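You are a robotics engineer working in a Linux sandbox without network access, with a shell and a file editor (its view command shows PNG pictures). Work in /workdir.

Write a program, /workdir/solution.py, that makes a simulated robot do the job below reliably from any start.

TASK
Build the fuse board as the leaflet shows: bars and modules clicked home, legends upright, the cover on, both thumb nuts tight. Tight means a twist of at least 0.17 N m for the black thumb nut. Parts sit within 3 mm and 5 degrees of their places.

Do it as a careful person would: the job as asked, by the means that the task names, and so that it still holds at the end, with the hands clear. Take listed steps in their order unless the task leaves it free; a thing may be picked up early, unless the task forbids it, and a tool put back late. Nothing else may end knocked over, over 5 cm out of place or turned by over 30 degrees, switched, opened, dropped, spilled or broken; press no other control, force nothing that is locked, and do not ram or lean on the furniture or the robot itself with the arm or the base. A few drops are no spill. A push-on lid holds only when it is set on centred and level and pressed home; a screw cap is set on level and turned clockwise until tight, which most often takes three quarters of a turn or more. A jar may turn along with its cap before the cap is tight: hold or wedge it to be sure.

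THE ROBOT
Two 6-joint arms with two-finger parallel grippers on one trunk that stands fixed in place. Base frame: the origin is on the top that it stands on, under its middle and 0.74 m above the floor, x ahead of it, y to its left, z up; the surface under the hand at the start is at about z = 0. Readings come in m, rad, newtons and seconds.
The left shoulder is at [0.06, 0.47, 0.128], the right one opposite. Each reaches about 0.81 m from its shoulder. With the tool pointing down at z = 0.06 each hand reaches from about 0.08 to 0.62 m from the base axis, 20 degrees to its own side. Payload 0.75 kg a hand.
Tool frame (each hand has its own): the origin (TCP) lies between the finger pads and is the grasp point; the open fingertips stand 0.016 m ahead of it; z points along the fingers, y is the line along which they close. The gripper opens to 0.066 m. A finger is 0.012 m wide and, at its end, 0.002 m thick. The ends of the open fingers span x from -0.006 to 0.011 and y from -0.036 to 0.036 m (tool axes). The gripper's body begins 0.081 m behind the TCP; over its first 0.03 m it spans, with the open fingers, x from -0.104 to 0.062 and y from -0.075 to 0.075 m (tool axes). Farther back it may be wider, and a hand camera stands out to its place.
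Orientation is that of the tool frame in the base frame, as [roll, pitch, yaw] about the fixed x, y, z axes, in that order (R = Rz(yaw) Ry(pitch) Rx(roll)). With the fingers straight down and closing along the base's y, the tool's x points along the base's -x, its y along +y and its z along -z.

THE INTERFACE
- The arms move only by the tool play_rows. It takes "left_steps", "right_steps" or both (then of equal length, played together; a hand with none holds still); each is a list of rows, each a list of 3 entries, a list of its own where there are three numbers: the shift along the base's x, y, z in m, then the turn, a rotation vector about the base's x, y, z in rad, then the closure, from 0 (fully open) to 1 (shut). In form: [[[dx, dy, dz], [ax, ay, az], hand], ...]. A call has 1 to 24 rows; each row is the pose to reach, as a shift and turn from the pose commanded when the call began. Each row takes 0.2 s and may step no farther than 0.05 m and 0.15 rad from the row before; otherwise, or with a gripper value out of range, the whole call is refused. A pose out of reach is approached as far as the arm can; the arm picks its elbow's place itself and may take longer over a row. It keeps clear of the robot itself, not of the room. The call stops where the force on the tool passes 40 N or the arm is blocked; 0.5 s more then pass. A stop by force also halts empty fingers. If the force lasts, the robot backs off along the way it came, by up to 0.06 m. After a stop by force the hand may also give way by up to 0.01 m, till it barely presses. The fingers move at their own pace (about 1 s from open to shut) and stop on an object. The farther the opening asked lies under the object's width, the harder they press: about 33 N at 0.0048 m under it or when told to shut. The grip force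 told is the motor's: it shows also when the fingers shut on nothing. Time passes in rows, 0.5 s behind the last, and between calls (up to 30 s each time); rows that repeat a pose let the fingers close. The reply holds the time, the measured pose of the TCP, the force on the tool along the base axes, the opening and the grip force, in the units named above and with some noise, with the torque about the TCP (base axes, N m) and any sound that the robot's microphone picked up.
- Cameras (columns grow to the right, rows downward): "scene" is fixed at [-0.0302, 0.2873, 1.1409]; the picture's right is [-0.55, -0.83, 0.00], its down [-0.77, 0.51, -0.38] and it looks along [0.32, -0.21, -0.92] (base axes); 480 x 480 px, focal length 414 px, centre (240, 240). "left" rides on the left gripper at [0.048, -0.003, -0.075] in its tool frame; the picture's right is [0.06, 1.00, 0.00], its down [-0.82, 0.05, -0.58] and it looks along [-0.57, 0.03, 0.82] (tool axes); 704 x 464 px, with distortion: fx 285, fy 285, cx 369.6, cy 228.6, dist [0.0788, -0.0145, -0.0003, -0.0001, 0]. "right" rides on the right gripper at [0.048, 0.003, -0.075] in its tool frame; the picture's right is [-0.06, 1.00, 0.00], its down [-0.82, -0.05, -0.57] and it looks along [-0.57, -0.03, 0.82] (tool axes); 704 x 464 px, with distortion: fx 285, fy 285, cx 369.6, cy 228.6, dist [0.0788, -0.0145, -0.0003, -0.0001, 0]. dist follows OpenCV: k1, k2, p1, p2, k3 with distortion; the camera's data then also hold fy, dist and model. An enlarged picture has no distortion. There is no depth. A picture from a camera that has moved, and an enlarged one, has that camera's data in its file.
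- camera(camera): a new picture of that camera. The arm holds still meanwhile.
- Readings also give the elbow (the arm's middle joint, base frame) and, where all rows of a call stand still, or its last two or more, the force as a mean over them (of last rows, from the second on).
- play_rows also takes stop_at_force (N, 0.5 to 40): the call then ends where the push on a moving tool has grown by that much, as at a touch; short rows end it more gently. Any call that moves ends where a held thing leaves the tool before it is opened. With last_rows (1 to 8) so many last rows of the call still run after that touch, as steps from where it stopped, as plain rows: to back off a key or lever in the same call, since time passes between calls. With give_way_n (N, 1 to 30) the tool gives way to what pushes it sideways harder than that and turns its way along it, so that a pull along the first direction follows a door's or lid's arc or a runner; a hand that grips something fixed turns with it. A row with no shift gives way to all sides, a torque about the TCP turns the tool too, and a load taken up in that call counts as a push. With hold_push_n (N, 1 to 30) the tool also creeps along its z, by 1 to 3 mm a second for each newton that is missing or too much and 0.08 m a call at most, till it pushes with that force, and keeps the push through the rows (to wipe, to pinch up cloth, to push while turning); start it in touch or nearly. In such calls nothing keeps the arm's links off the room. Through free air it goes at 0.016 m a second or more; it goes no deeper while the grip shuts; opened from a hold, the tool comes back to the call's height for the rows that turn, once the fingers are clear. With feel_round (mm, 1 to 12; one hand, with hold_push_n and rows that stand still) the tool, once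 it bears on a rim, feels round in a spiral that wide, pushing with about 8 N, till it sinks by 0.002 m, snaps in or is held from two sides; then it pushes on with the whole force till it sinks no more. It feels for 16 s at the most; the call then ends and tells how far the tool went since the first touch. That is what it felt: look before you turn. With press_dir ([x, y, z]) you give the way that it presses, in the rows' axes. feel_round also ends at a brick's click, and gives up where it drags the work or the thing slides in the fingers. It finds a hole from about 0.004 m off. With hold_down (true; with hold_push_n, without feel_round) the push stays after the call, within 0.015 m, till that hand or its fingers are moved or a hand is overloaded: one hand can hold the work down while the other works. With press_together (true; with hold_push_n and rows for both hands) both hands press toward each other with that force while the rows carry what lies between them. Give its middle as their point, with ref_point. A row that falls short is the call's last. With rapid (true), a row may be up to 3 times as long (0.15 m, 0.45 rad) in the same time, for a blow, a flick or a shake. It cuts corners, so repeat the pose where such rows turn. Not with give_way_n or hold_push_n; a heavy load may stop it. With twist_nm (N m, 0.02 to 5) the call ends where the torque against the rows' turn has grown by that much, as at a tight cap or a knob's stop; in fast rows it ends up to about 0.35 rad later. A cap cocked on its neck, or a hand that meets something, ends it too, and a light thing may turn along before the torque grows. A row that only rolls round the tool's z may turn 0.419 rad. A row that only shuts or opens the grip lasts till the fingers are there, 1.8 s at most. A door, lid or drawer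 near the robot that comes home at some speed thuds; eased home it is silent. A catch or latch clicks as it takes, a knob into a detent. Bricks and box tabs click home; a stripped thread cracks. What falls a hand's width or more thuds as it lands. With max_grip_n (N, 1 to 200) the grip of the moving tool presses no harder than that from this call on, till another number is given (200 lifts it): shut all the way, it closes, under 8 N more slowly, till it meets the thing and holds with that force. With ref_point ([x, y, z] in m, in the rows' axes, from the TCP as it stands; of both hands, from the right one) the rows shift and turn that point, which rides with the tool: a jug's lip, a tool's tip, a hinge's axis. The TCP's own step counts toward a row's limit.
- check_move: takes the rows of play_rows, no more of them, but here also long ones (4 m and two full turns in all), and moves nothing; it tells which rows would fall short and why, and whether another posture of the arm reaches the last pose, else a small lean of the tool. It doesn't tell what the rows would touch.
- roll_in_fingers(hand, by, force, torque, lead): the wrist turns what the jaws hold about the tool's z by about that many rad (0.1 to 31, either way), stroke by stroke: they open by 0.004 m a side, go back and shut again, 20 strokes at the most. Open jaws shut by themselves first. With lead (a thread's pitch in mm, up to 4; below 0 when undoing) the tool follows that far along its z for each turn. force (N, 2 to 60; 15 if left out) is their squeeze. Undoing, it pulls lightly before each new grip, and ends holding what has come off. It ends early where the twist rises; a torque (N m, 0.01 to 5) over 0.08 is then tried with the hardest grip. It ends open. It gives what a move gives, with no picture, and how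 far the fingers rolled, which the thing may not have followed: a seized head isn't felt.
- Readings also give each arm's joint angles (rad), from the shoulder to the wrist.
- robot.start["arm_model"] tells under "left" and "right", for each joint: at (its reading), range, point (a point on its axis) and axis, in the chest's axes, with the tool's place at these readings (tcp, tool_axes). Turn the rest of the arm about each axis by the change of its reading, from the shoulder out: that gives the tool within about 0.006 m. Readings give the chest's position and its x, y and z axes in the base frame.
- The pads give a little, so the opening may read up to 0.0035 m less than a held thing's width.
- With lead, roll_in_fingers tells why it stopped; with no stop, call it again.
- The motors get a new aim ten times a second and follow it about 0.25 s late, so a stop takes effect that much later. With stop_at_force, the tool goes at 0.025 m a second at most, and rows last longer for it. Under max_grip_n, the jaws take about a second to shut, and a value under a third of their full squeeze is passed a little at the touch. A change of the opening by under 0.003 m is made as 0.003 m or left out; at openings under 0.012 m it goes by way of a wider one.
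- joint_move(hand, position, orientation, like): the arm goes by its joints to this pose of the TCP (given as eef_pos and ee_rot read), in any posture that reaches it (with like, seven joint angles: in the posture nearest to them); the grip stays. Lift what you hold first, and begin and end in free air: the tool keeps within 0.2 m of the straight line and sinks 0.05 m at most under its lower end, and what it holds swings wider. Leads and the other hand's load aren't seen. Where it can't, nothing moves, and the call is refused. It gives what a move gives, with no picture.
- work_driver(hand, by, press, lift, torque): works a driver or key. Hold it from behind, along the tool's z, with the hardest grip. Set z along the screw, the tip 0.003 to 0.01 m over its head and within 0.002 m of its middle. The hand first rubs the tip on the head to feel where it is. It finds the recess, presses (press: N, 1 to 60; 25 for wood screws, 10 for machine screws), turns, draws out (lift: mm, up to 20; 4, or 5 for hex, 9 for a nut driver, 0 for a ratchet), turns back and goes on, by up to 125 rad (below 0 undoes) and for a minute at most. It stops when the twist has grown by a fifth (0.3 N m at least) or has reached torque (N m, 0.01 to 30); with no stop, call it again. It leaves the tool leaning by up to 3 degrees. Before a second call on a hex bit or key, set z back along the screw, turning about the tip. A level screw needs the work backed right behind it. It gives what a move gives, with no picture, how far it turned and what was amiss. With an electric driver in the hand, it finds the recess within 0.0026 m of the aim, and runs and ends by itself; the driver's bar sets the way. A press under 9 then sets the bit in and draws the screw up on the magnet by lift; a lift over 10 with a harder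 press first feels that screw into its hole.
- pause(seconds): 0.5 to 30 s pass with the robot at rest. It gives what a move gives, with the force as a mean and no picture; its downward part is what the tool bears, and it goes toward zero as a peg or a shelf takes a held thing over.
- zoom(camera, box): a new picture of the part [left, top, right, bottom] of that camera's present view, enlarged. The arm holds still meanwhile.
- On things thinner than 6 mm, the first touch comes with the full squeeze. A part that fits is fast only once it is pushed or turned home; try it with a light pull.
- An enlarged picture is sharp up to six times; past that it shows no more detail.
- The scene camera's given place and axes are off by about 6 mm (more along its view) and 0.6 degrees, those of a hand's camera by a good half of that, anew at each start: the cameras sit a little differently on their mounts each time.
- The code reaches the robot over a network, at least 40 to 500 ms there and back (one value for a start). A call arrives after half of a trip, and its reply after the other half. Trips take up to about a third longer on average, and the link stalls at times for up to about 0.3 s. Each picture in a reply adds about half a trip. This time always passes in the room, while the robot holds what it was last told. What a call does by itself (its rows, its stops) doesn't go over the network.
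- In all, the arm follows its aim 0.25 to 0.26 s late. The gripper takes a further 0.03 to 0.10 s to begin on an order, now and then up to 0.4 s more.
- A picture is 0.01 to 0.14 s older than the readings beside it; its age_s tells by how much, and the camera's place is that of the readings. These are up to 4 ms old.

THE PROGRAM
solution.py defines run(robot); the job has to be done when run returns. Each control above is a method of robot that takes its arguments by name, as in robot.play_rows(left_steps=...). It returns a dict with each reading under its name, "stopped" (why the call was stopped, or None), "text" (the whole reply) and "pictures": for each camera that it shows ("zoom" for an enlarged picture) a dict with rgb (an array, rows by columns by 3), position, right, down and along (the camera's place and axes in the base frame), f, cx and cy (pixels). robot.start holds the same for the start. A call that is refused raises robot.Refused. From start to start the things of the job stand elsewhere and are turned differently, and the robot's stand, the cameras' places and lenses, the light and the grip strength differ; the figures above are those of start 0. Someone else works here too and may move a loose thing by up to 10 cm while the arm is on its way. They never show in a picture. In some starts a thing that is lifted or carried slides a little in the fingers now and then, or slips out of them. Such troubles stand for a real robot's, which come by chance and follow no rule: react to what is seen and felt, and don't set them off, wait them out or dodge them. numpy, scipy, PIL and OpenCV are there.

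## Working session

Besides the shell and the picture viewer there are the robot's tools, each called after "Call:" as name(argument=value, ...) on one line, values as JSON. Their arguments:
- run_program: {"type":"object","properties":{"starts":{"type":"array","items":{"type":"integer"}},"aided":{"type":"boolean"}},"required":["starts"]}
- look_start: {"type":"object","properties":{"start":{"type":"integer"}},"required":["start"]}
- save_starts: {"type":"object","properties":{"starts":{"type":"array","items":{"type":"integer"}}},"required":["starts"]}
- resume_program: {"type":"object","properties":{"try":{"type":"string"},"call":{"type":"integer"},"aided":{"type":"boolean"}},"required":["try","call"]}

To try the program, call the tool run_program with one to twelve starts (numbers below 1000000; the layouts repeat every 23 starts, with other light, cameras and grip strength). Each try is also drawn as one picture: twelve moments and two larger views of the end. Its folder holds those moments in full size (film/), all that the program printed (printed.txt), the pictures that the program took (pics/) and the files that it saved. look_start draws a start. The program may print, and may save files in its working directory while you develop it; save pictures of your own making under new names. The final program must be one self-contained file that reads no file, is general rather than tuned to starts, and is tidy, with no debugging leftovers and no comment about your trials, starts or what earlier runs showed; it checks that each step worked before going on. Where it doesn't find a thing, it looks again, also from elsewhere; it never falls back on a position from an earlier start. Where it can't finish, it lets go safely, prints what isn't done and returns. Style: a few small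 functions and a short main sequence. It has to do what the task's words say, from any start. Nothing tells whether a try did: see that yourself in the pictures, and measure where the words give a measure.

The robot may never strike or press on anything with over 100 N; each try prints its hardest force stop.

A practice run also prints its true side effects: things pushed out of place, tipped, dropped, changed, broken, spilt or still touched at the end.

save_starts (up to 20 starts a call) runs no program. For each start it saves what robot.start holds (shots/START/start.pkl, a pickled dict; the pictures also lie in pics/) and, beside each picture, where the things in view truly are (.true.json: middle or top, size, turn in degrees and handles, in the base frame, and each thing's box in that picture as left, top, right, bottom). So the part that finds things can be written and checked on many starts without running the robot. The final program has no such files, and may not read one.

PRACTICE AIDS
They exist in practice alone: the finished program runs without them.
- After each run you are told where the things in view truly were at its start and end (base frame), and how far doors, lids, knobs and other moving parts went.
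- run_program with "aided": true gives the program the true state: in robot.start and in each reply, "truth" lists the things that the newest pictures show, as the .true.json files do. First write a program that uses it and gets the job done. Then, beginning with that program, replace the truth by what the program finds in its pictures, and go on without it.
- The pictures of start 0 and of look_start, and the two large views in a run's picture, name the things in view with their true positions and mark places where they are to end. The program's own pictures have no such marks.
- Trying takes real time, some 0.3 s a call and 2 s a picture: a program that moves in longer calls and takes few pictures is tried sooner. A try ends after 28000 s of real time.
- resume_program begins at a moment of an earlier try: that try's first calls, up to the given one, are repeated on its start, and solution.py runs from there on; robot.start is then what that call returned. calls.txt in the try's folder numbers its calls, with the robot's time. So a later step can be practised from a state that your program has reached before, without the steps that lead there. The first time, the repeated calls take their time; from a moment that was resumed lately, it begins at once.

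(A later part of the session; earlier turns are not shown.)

View /workdir/v/a.png

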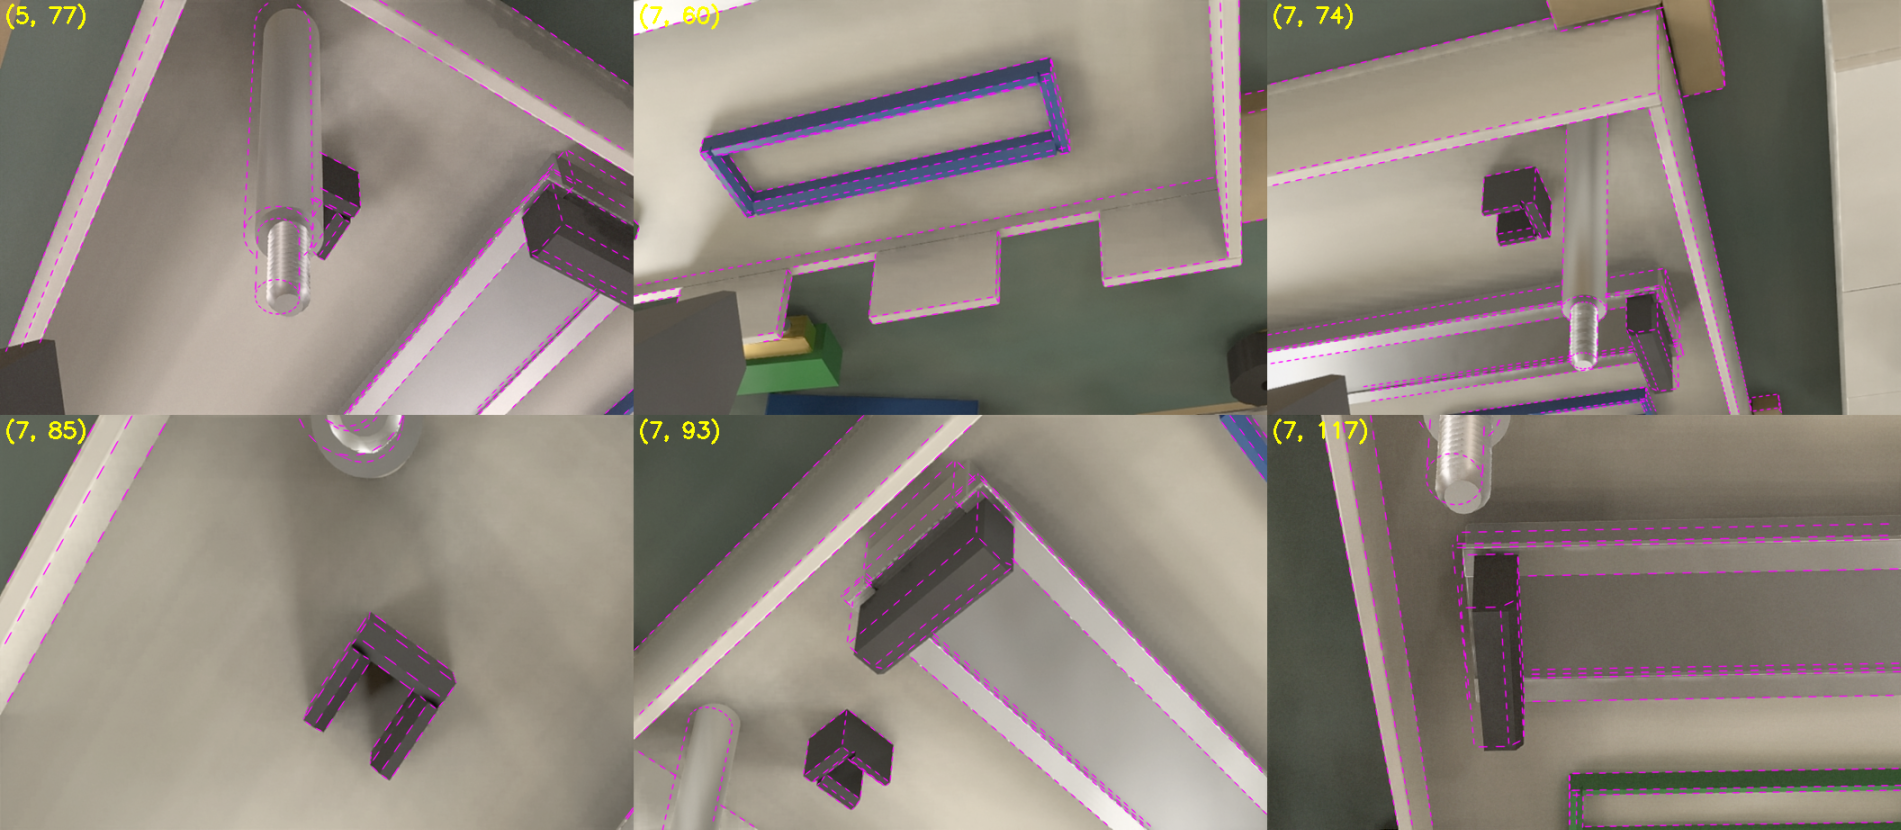

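```bash
cd /workdir; ls; ls src runs; wc -l src/* *.py; cat src/a_head.py src/b_shape.py
```

```text
boxcams.pkl
boxcams2.pkl
boxcams3.pkl
dev1.py
dev2.py
exp.py
explib.py
models0.py
par.pkl
pics
runs
shots
solution.py
src
start0
t1.py
t2.py
t3.py
t4.py
t5.py
t6.py
t7.py
tools.py
v
vis0.py
runs:
003_start0
004_start13
005_start20
006_start13
007_start13

src:
a_head.py
b_shape.py
d_vision.py
   66 src/a_head.py
   56 src/b_shape.py
  164 src/d_vision.py
   30 dev1.py
   79 dev2.py
   32 exp.py
   82 explib.py
  125 models0.py
  114 solution.py
   11 t1.py
   21 t2.py
   18 t3.py
   10 t4.py
   16 t5.py
    9 t6.py
   20 t7.py
   30 tools.py
  151 vis0.py
 1034 total
"""Builds the fuse board: grommets, bars, busbar, modules, cover and thumb nuts.

Every thing has a model of convex pieces whose edges are fitted to the pictures. The box is the
yardstick: the arms and the cameras are calibrated against it, and each part is steered by sight.
"""
import itertools
from functools import lru_cache

import cv2
import numpy as np
from scipy.ndimage import gaussian_filter1d
from scipy.spatial import ConvexHull
from scipy.spatial.transform import Rotation

MM, DEG = 1e-3, np.pi / 180
X, Y, Z = np.eye(3)


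# ---------------------------------------------------------------- poses

def rot(vector):
    return cv2.Rodrigues(np.asarray(vector, float))[0]


def turn_of(T):
    return Rotation.from_matrix(T[..., :3, :3]).as_rotvec()


def pose(p=(0, 0, 0), R=np.eye(3)):
    T = np.eye(4)
    T[:3, :3], T[:3, 3] = R, p
    return T


def inv(T):
    return pose(-T[:3, :3].T @ T[:3, 3], T[:3, :3].T)


def apply(T, points):
    return points @ T[:3, :3].T + T[:3, 3]


def moved(T, step):
    """T shifted by step[:3] and turned about its own origin by step[3:], both in the outer axes."""
    return pose(T[:3, 3] + step[:3], rot(step[3:]) @ T[:3, :3])


def shifted(T, shift):
    return pose(T[:3, 3] + shift, T[:3, :3])


def gap(A, B):
    """The step that moves pose A to pose B."""
    return np.r_[B[:3, 3] - A[:3, 3], turn_of(B[:3, :3] @ A[:3, :3].T)]


def apart(A, B):
    """Distance and angle between two poses."""
    return np.linalg.norm(gap(A, B).reshape(2, 3), axis=1)


def spread(shift_mm, turn_deg, axes=np.eye(3)):
    """Covariance of a pose from its standard deviations along and about the given axes."""
    A = np.kron(np.eye(2), axes[:3, :3]) * np.r_[np.ones(3) * shift_mm * MM, np.ones(3) * turn_deg * DEG]
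    return A @ A.T


# ---------------------------------------------------------------- models

COLOURS = dict(white=(1, 1, 1), mat=(.42, .49, .45), wood=(.95, .8, .6), black=(.26, .26, .26), blue=(.24, .4, .72),
               green=(.28, .6, .32), red=(.92, .28, .24), yellow=(1, .84, .2), purple=(.55, .3, .7),
               orange=(1.05, .58, .3), brass=(.85, .68, .38), grey=(.7, .7, .7), copper=(.85, .5, .3),
               hole=(.1, .1, .1), steel=(.8, .8, .8), unknown=(.5, .5, .5))
PAINT = {name: k for k, name in enumerate(COLOURS)}
LOG_COLOUR = np.log(np.array(list(COLOURS.values())) + .08)
TO_TINT = np.array([[1, 1, 1], [3, 0, -3], [-2, 4, -2]]).T / 3


class Shape:
    """Convex pieces, given as (corners in mm, colour), with points along their edges."""

    def __init__(self, pieces, step=3):
        self.corners = [np.asarray(c, float) * MM for c, _ in pieces]
        self.paint = np.array([PAINT[colour] for _, colour in pieces])
        planes, edges = [], []
        for k, corners in enumerate(self.corners):
            hull = ConvexHull(corners)
            eq = hull.equations
            planes.append(eq[np.unique(eq.round(5) + 0., axis=0, return_index=True)[1]])
            for (i, m), j in np.ndenumerate(hull.neighbors):
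                if j > i and eq[i, :3] @ eq[j, :3] < .9999:
                    ia, ib = np.delete(hull.simplices[i], m)
                    a, b = corners[ia], corners[ib]
                    n = max(1, round(np.linalg.norm(b - a) / step / MM))
                    edges += [[*(a + (b - a) * t), *(b - a) / n, *eq[i, :3], *eq[j, :3], k, ia, ib, t]
                              for t in (np.arange(n) + .5) / n]
        self.planes, self.first = np.vstack(planes), np.cumsum([0] + [len(p) for p in planes[:-1]])
        edges = np.array(edges)
        P, n1, n2 = edges[:, :3], edges[:, 6:9], edges[:, 9:12]
        a, b, c = (self.paint_at(P + n * .1 * MM) for n in (2 * n1 - n2, 2 * n2 - n1, n1 + n2))
        flush = (c < 0) & (np.maximum(a, b) == self.paint[edges[:, 12].astype(int)])
        self.edges = edges[~flush & (np.minimum(a, b) < 0)]
        every = np.vstack(self.corners)
        self.low, self.high = every.min(0), every.max(0)
        self.middle, self.radius = (self.low + self.high) / 2, np.linalg.norm(self.high - self.low) / 2

    def outside(self, points):
        """How far the points lie outside each piece."""
        return np.maximum.reduceat(points @ self.planes[:, :3].T + self.planes[:, 3], self.first, axis=1)

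    def paint_at(self, points):
        d = self.outside(points)
        return np.where(d.min(1) < 0, self.paint[d.argmin(1)], -1)

    def cast(self, origin, rays):
        """Distance along each ray to the shape, and the paint that it meets."""
        slope = (self.planes[:, :3] @ rays.T).astype(np.float32) + np.float32(1e-12)
        t = -(self.planes[:, :3] @ origin + self.planes[:, 3]).astype(np.float32)[:, None] / slope
        enter = np.maximum.reduceat(np.where(slope < 0, t, 0), self.first)
        enter[enter >= np.minimum.reduceat(np.where(slope > 0, t, np.inf), self.first)] = np.inf
        return enter.min(0), self.paint[enter.argmin(0)]
```

```bash
cd /workdir; cat src/d_vision.py; cat explib.py; cat tools.py
```

```text
# ---------------------------------------------------------------- vision

class View:
    """A picture without distortion, with the pose T of its camera."""

    def __init__(self, picture):
        rgb, self.f = picture["rgb"], picture["f"]
        self.centre = np.array([picture["cx"], picture["cy"]]) - .5
        self.free = np.ones(rgb.shape[:2], np.uint8)
        if "dist" in picture:
            K = np.array([[self.f, 0, self.centre[0]], [0, self.f, self.centre[1]], [0, 0, 1]])
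            maps = cv2.initUndistortRectifyMap(K, np.array(picture["dist"]), None, K, rgb.shape[1::-1], cv2.CV_32FC1)
            rgb = cv2.remap(rgb, *maps, cv2.INTER_CUBIC, borderMode=cv2.BORDER_REPLICATE)
            self.free = cv2.remap(self.free, *maps, cv2.INTER_NEAREST)
        self.free[:2] = self.free[-2:] = self.free[:, :2] = self.free[:, -2:] = 0
        self.rgb, self.image = rgb, cv2.GaussianBlur(rgb.astype(np.float32), (0, 0), .7) + 14
        axes = np.array([picture["right"], picture["down"], picture["along"]]).T
        self.T = pose(picture["position"], Rotation.from_matrix(axes).as_matrix())

    def pixels(self, in_camera):
        return in_camera[..., :2] / np.maximum(in_camera[..., 2:], 1e-3) * self.f + self.centre

    def project(self, points):
        return self.pixels(apply(inv(self.T), points))

    def rays(self, uv):
        rays = np.c_[(uv - self.centre) / self.f, np.ones(len(uv))] @ self.T[:3, :3].T
        return rays / np.linalg.norm(rays, axis=1, keepdims=True)

    def sees(self, uv):
        u, v = np.clip(uv.round(), 0, np.array(self.free.shape[::-1]) - 1).astype(int).T
        return self.free[v, u].T > 0

    def colours(self, uv):
        uv = uv.astype(np.float32)
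        return cv2.remap(self.image, uv[..., 0], uv[..., 1], cv2.INTER_LINEAR, borderMode=cv2.BORDER_REPLICATE)

    def hide(self, hulls):
        """Masks the convex hulls of these sets of points, given in the camera's frame."""
        for points in hulls:
            if points[:, 2].min() > 2 * MM:
                cv2.fillConvexPoly(self.free, cv2.convexHull(self.pixels(points).clip(-9e3, 9e3).astype(np.int32)), 0)


def cast(origin, rays, things):
    """Distance, paint and index of what each ray meets first among things, a list of (shape, pose)."""
    far, paint, index = np.full(len(rays), np.inf), np.full(len(rays), PAINT["unknown"]), np.full(len(rays), -1)
    for k, (shape, T) in enumerate(things):
        to = apply(T, shape.middle) - origin
        near = np.flatnonzero(to @ to - np.maximum(rays @ to, 0) ** 2 < shape.radius ** 2)
        if len(near):
            t, p = shape.cast(apply(inv(T), origin), rays[near] @ T[:3, :3])
            first = t < far[near]
            far[near[first]], paint[near[first]], index[near[first]] = t[first], p[first], k
    return far, paint, index


def outline(view, things, others, most=700):
    """The edge points of things that the view shows: place, pixel, normal, length and the expected contrast."""
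    eye, rows = view.T[:3, 3], []
    for shape, T in things:
        P, t, n1, n2 = apply(T, shape.edges[:, :3]), *(shape.edges[:, k:k + 3] @ T[:3, :3].T for k in (3, 6, 9))
        front1, front2 = ((P - eye) * n1).sum(1) < 0, ((P - eye) * n2).sum(1) < 0
        shown = np.where((n1 * n2).sum(1) > .9, front1 != front2, front1 | front2)
        shown &= ((P - eye) @ view.T[:3, 2] > .02) & view.sees(view.project(P))
        rows.append(np.c_[P, t, np.arange(len(P))][shown])
    rows = np.vstack(rows)
    stride = max(1, len(rows) / most)
    P, t, ids = np.split(rows[np.arange(0, len(rows) - .5, stride).astype(int)], [3, 6], axis=1)
    uv = view.project(P)
    along = view.project(P + t / 2) - view.project(P - t / 2)
    length = np.linalg.norm(along, axis=1) + 1e-9
    normal = along[:, ::-1] * [-1, 1] / length[:, None]
    far, paint, _ = cast(eye, view.rays(np.vstack([uv, uv - 1.5 * normal, uv + 1.5 * normal])), things + others)
    keep = far[:len(P)] > np.linalg.norm(P - eye, axis=1) - .6 * MM
    _, before, after = paint.reshape(3, -1)
    contrast = (LOG_COLOUR[after] - LOG_COLOUR[before]) @ TO_TINT
    contrast[np.maximum(before, after) >= PAINT["steel"]] = 0
    return [a[keep] for a in (P, uv, normal, length, contrast, length * stride, ids[:, 0].astype(int))]


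def edge_peaks(view, uv, normal, length, contrast, reach):
    """Strength and offset of the fitting edges met along each normal, in cells of half a pixel."""
    offsets = np.arange(-2 * reach - 2, 2 * reach + 3) / 2
    along = normal[:, ::-1] * [1, -1] * np.minimum(length, 12)[:, None]
    line = uv[:, None] + normal[:, None] * offsets[:, None]
    profile = sum(view.colours(line + a * along[:, None]) for a in (-.33, 0, .33))
    level = gaussian_filter1d(profile, 8, axis=1)[:, 1:-1]
    change = (profile[:, 2:] - profile[:, :-2]) / level @ TO_TINT
    size, expected = np.linalg.norm(change, axis=2), np.linalg.norm(contrast, axis=1, keepdims=True)
    agree = np.einsum("nkc,nc->nk", change, contrast) / (size * expected + 1e-9)
    sure = np.clip(expected / .2 - 1, 0, 1)
    strength = size ** 2 / (size ** 2 + (.035 + .05 * expected) ** 2) * (sure * agree.clip(0) ** 3 + (1 - sure) * .5)
    rise = np.linalg.norm(profile[:, 2:] - profile[:, :-2], axis=2)
    a, b, c = rise[:, :-2], rise[:, 1:-1], rise[:, 2:]
    peaks = strength[:, 1:-1] * ((b >= a) & (b > c)) * view.sees(line[:, 2:-2])
    return peaks, offsets[2:-2] + np.clip((a - c) / np.minimum(a - 2 * b + c, -1e-6), -1, 1) / 4, .5 + sure[:, 0] / 2


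def gather(views, things, others, pivot, cov):
    """Edge evidence for things in all views, and how each edge point moves as the things move about the pivot."""
    found = [(view, *outline(view, things, others)) for view in views]
    found = [f for f in found if len(f[1])]
    if not found:
        return None
    J = []
    for view, P, uv, normal, *_ in found:
        C = apply(inv(view.T), P)
        g = np.c_[normal, -(normal * C[:, :2]).sum(1) / C[:, 2]] * view.f / C[:, 2:] @ view.T[:3, :3].T
        J.append(np.c_[g, np.cross(P - pivot, g)])
    J = np.vstack(J)
    scatter = np.percentile(np.sqrt(((J @ cov) * J).sum(1)), 80)
    reach = int(np.clip(2.5 * scatter + 4, 4, 60))
    peaks, offsets, trust = map(np.concatenate, zip(*(edge_peaks(f[0], *f[2:6], reach) for f in found)))
    weight = np.concatenate([np.minimum(f[6], 20) for f in found]) * trust / 20
    return J, peaks, offsets, weight, scatter


def best_step(J, peaks, offsets, weight, scatter, doubt, mean, cov):
    """The step that lays the edge points on the picture's edges: many guesses, sharpened and thinned out in turn."""
    prior, rows, middle = np.linalg.inv(cov), np.arange(len(J)), peaks.shape[1] // 2
    guesses = np.random.default_rng(0).normal(size=(int(min(40 * scatter ** 2, 3000)), 6)) @ np.linalg.cholesky(doubt).T
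    steps, pairs = np.vstack([np.zeros(6), guesses]), (J[:, :, None] * J[:, None]).reshape(-1, 36)
    for blur, keep in ((4, 100), (2.5, 40), (1.5, 16), (.9, 6), (.6, 3)):
        if blur > max(scatter, .9):
            continue
        near, pull = (gaussian_filter1d(a, 2 * blur, axis=1, mode="constant") * 5 * blur for a in (peaks, peaks * offsets))
        near[:, 0] = near[:, -1] = 0
        for k in range(6):
            cells = np.clip(np.rint(2 * steps @ J.T) + middle, 0, 2 * middle).astype(int)
            support = near[rows, cells]
            w = weight * support / (support + .3)
            score = np.log1p(support / .3) @ weight - ((steps - mean) @ prior * (steps - mean)).sum(1) / 2
            order = np.argsort(-score)[:keep]
            steps, cells, support, w, score = (a[order] for a in (steps, cells, support, w, score))
            information = (w @ pairs).reshape(-1, 6, 6) / (.6 * blur) ** 2 + prior
            if k < 5:
                aim = (w * pull[rows, cells] / (support + 1e-6)) @ J / (.6 * blur) ** 2 + prior @ mean
                steps = np.linalg.solve(information, aim[..., None])[..., 0]
    return steps[0], np.linalg.inv(information[0]), w[0].sum() / weight.sum()


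def fit(views, things, others, T, cov, rounds=3):
    """Moves frame T, and the things with it, onto the views' edges. Gives its pose, covariance and the share matched."""
    now, doubt, share = T, cov, 0
    for k in range(rounds):
        doubt = 4 * doubt + cov / 30 ** k if k else cov
        evidence = gather(views, [(s, now @ inv(T) @ P) for s, P in things], others, now[:3, 3], doubt)
        if evidence is None:
            return T, cov, 0
        step, doubt, share = best_step(*evidence, doubt, gap(now, T), cov)
        now = moved(now, step)
    return now, doubt, share


def place_camera(views, things, others, frame, cov):
    """Corrects the pose of views taken from one spot; cov is the doubt in a frame that rides with the camera."""
    found, doubt, share = fit(views, things, others, frame, cov)
    back = frame @ inv(found)
    for view in views:
        view.T = back @ view.T
    return back @ frame, doubt, share

import numpy as np, time, pickle
from scipy.spatial.transform import Rotation as Rot
DOWN=np.diag([-1.,1,-1])
def Rz(a): return Rot.from_euler('z',a,degrees=True).as_matrix()
def Ry(a): return Rot.from_euler('y',a,degrees=True).as_matrix()
def Rx(a): return Rot.from_euler('x',a,degrees=True).as_matrix()
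class X:
    def __init__(s,robot):
        s.robot=robot; s.r=robot.start; s.g={'left':0,'right':0}; s.log=[]; s.n=0
    def call(s,name,**k):
        r=getattr(s.robot,name)(**k); s.n+=1
        if 'left_eef_pos' in r: s.r=r
        s.log.append(dict(n=s.n,name=name,args=k,r={a:b for a,b in r.items() if a!='pictures'},pics={c:{a:b for a,b in p.items() if a!='rgb'} for c,p in r['pictures'].items()},state={a:b for a,b in s.r.items() if a not in('pictures','truth')}))
        return r
    def pose(s,h): return np.array(s.r[h+'_eef_pos']),Rot.from_euler('xyz',s.r[h+'_ee_rot']).as_matrix()
    def rel(s,h,d,w=(0,0,0),g=None,step=0.04,**k):
        d=np.array(d,float); w=np.array(w,float)
        if g is not None: s.g[h]=g
        n=max(1,int(np.ceil(max(np.linalg.norm(d)/step,np.linalg.norm(w)/0.14))))
        m=int(np.ceil(n/24)); n=int(np.ceil(n/m))
        for _ in range(m):
            r=s.call('play_rows',**{h+'_steps':[[list(d*i/n/m),list(w*i/n/m),s.g[h]] for i in range(1,n+1)]},**k)
            if r['stopped']: print('stopped',r['stopped']); break
        return r
    def go(s,h,p,R,g=None,**k):
        p0,R0=s.pose(h)
        r=s.rel(h,np.array(p)-p0,Rot.from_matrix(R@R0.T).as_rotvec(),g,**k)
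        p1,R1=s.pose(h)
        print(s.n,'go',h,np.round(p,3),'err',np.round((p1-p)*1000,1),np.round(np.degrees(Rot.from_matrix(R1@R.T).as_rotvec()),1),r[h+'_contact_force'],'t',r['t'])
        return r
    def cam(s,c): return s.call('camera',camera=c)
    def zoom(s,c,box): return s.call('zoom',camera=c,box=box)
    def save(s): pickle.dump(s.log,open('log.pkl','wb'))
def rz(a): c,s=np.cos(a),np.sin(a); return np.array([[c,-s,0],[s,c,0],[0,0,1]])
def ry(a): c,s=np.cos(a),np.sin(a); return np.array([[c,0,s],[0,1,0],[-s,0,c]])
def rx(a): c,s=np.cos(a),np.sin(a); return np.array([[1,0,0],[0,c,-s],[0,s,c]])
MT=np.array([[0,0,1.],[0,1,0],[-1,0,0]])
SH={'left':np.array([.06,.47,.128]),'right':np.array([.06,-.47,.128])}
def qof(h,j):
    j=np.array(j)[[0,1,3,4,5,6]]
    return j*([-1,1,1,-1,1,-1] if h=='left' else 1)
def fk(h,q):
    A=rz(q[0]); B=A@ry(q[1]); C=B@ry(q[2]-np.pi/2); R=C@rx(q[3])@ry(q[4])@rx(q[5])@MT
    return SH[h]+B@[.05955,0,.3]+C@[.3,0,0]+R[:,2]*.1997,R
def ik(h,p,R):
    w=p-R[:,2]*.1997-SH[h]; r=np.hypot(w[0],w[1]); d=np.linalg.norm(w); a=np.hypot(.05955,.3); b=.3
    if d>a+b-0.004: return None
    q1=np.arctan2(w[1],w[0]); el=np.arctan2(w[2],r)+np.arccos((a*a+d*d-b*b)/(2*a*d))
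    q2=np.arctan2(.3,.05955)-el
    f=np.arctan2(-(w[2]-a*np.sin(el)),r-a*np.cos(el)); q3=f-q2+np.pi/2
    W=(rz(q1)@ry(f)).T@R@MT.T
    q5=np.arccos(np.clip(W[0,0],-1,1)); q4=np.arctan2(W[1,0],-W[2,0]); q6=np.arctan2(W[0,1],W[0,2])
    return np.array([q1,q2,q3,q4,q5,q6])
CAM={'left':np.array([.048,-.003,-.075]),'right':np.array([.048,.003,-.075])}
def jgo(x,h,p,R,g=None,**k):
    q1=ik(h,np.array(p),R)
    if q1 is None or abs(q1[5])>3.0 or q1[4]>2.15: print('unreachable',h,p,q1); return False
    if g is not None: x.g[h]=g
    q0=qof(h,x.r[h+'_joint angles']); P=[fk(h,q0+(q1-q0)*t) for t in np.linspace(0,1,101)]
    keep=[0]
    for i in range(1,101):
        a=P[keep[-1]]
        if i==100 or np.linalg.norm(P[i+1][0]-a[0])>.045 or Rot.from_matrix(P[i+1][1]@a[1].T).magnitude()>.14: keep.append(i)
    while len(keep)>1:
        a=P[keep[0]]; ch=keep[1:21]; keep=keep[len(ch):]
        r=x.call('play_rows',**{h+'_steps':[[list(P[i][0]-a[0]),list(Rot.from_matrix(P[i][1]@a[1].T).as_rotvec()),x.g[h]] for i in ch]})
        if r['stopped']: print('stopped',r['stopped']); return False
    p1,R1=x.pose(h)
    0 and print(x.n,'jgo',h,np.round(p,3),'err',np.round((p1-p)*1000,1),np.round(np.degrees(Rot.from_matrix(R1@R.T).as_rotvec()),1),r[h+'_contact_force'],'t',r['t'])
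    return True
def zoom_at(x,c,pic,pt,size):
    d=np.array(pt)-pic['position']; z=d@pic['along']; u=pic['cx']+pic['f']*d@pic['right']/z; v=pic['cy']+pic['f']*d@pic['down']/z
    H,W=pic['rgb'].shape[:2]; w=min(size*pic['f']/z/2,W/2); hh=w*H/W
    u=np.clip(u,w,W-w); v=np.clip(v,hh,H-hh)
    return x.zoom(c,[int(u-w),int(v-hh),int(u+w),int(v+hh)])
def view(x,h,pt,yaw,tilt,dist,size,ang=15):
    R=Rz(yaw)@Ry(-tilt)@DOWN
    ray=R@np.array([-np.sin(np.radians(ang)),0,np.cos(np.radians(ang))])
    p=np.array(pt)-ray*dist-R@CAM[h]
    if jgo(x,h,p,R):
        r=x.cam(h)
        if size: zoom_at(x,h,r['pictures'][h],pt,size)
import pickle, json, numpy as np, cv2
from PIL import Image
def start(n): return pickle.load(open(f'/workdir/shots/{n}/start.pkl','rb'))
def grid(ims, cols, path, scale=1):
    h=max(i.shape[0] for i in ims); w=max(i.shape[1] for i in ims)
    rows=(len(ims)+cols-1)//cols
    G=np.zeros((rows*h,cols*w,3),np.uint8)
    for k,i in enumerate(ims):
        if i.ndim==2: i=np.dstack([i]*3)
        G[k//cols*h:k//cols*h+i.shape[0],k%cols*w:k%cols*w+i.shape[1]]=i
    if scale!=1: G=cv2.resize(G,None,fx=scale,fy=scale,interpolation=cv2.INTER_AREA if scale<1 else cv2.INTER_CUBIC)
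    Image.fromarray(G).save(path)
import glob
def im(p): return np.array(Image.open(p).convert('RGB'))
def rd(n): return sorted(glob.glob(f'/workdir/runs/{n:03d}_*'))[0]
def pics(n): return sorted(glob.glob(rd(n)+'/pics/*.png'))
from scipy.spatial.transform import Rotation as Rot
def load(n):
    """list of (name, pic dict with rgb, state) of the pictures a run took"""
    L=pickle.load(open(rd(n)+'/log.pkl','rb'))
    P=[p for p in pics(n) if not p.split('/')[-1].startswith('000')]
    out=[];i=0
    for l in L:
        for c,d in l['pics'].items():
            p=P[i]; i+=1; assert c in p,(c,p)
            d=dict(d); d['rgb']=im(p); d['id']=int(p.split('/')[-1][:3]); d['cam']=l['args'].get('camera'); d['kind']=c; d['state']=l['state']; d['n']=l['n']; out.append(d)
    return out
def gam(a,g=.6): return np.clip(255*(a/255.)**g,0,255).astype(np.uint8)
def lab(a,t):
    a=np.ascontiguousarray(a); cv2.putText(a,str(t),(5,25),0,.8,(255,255,0),2); return a
```

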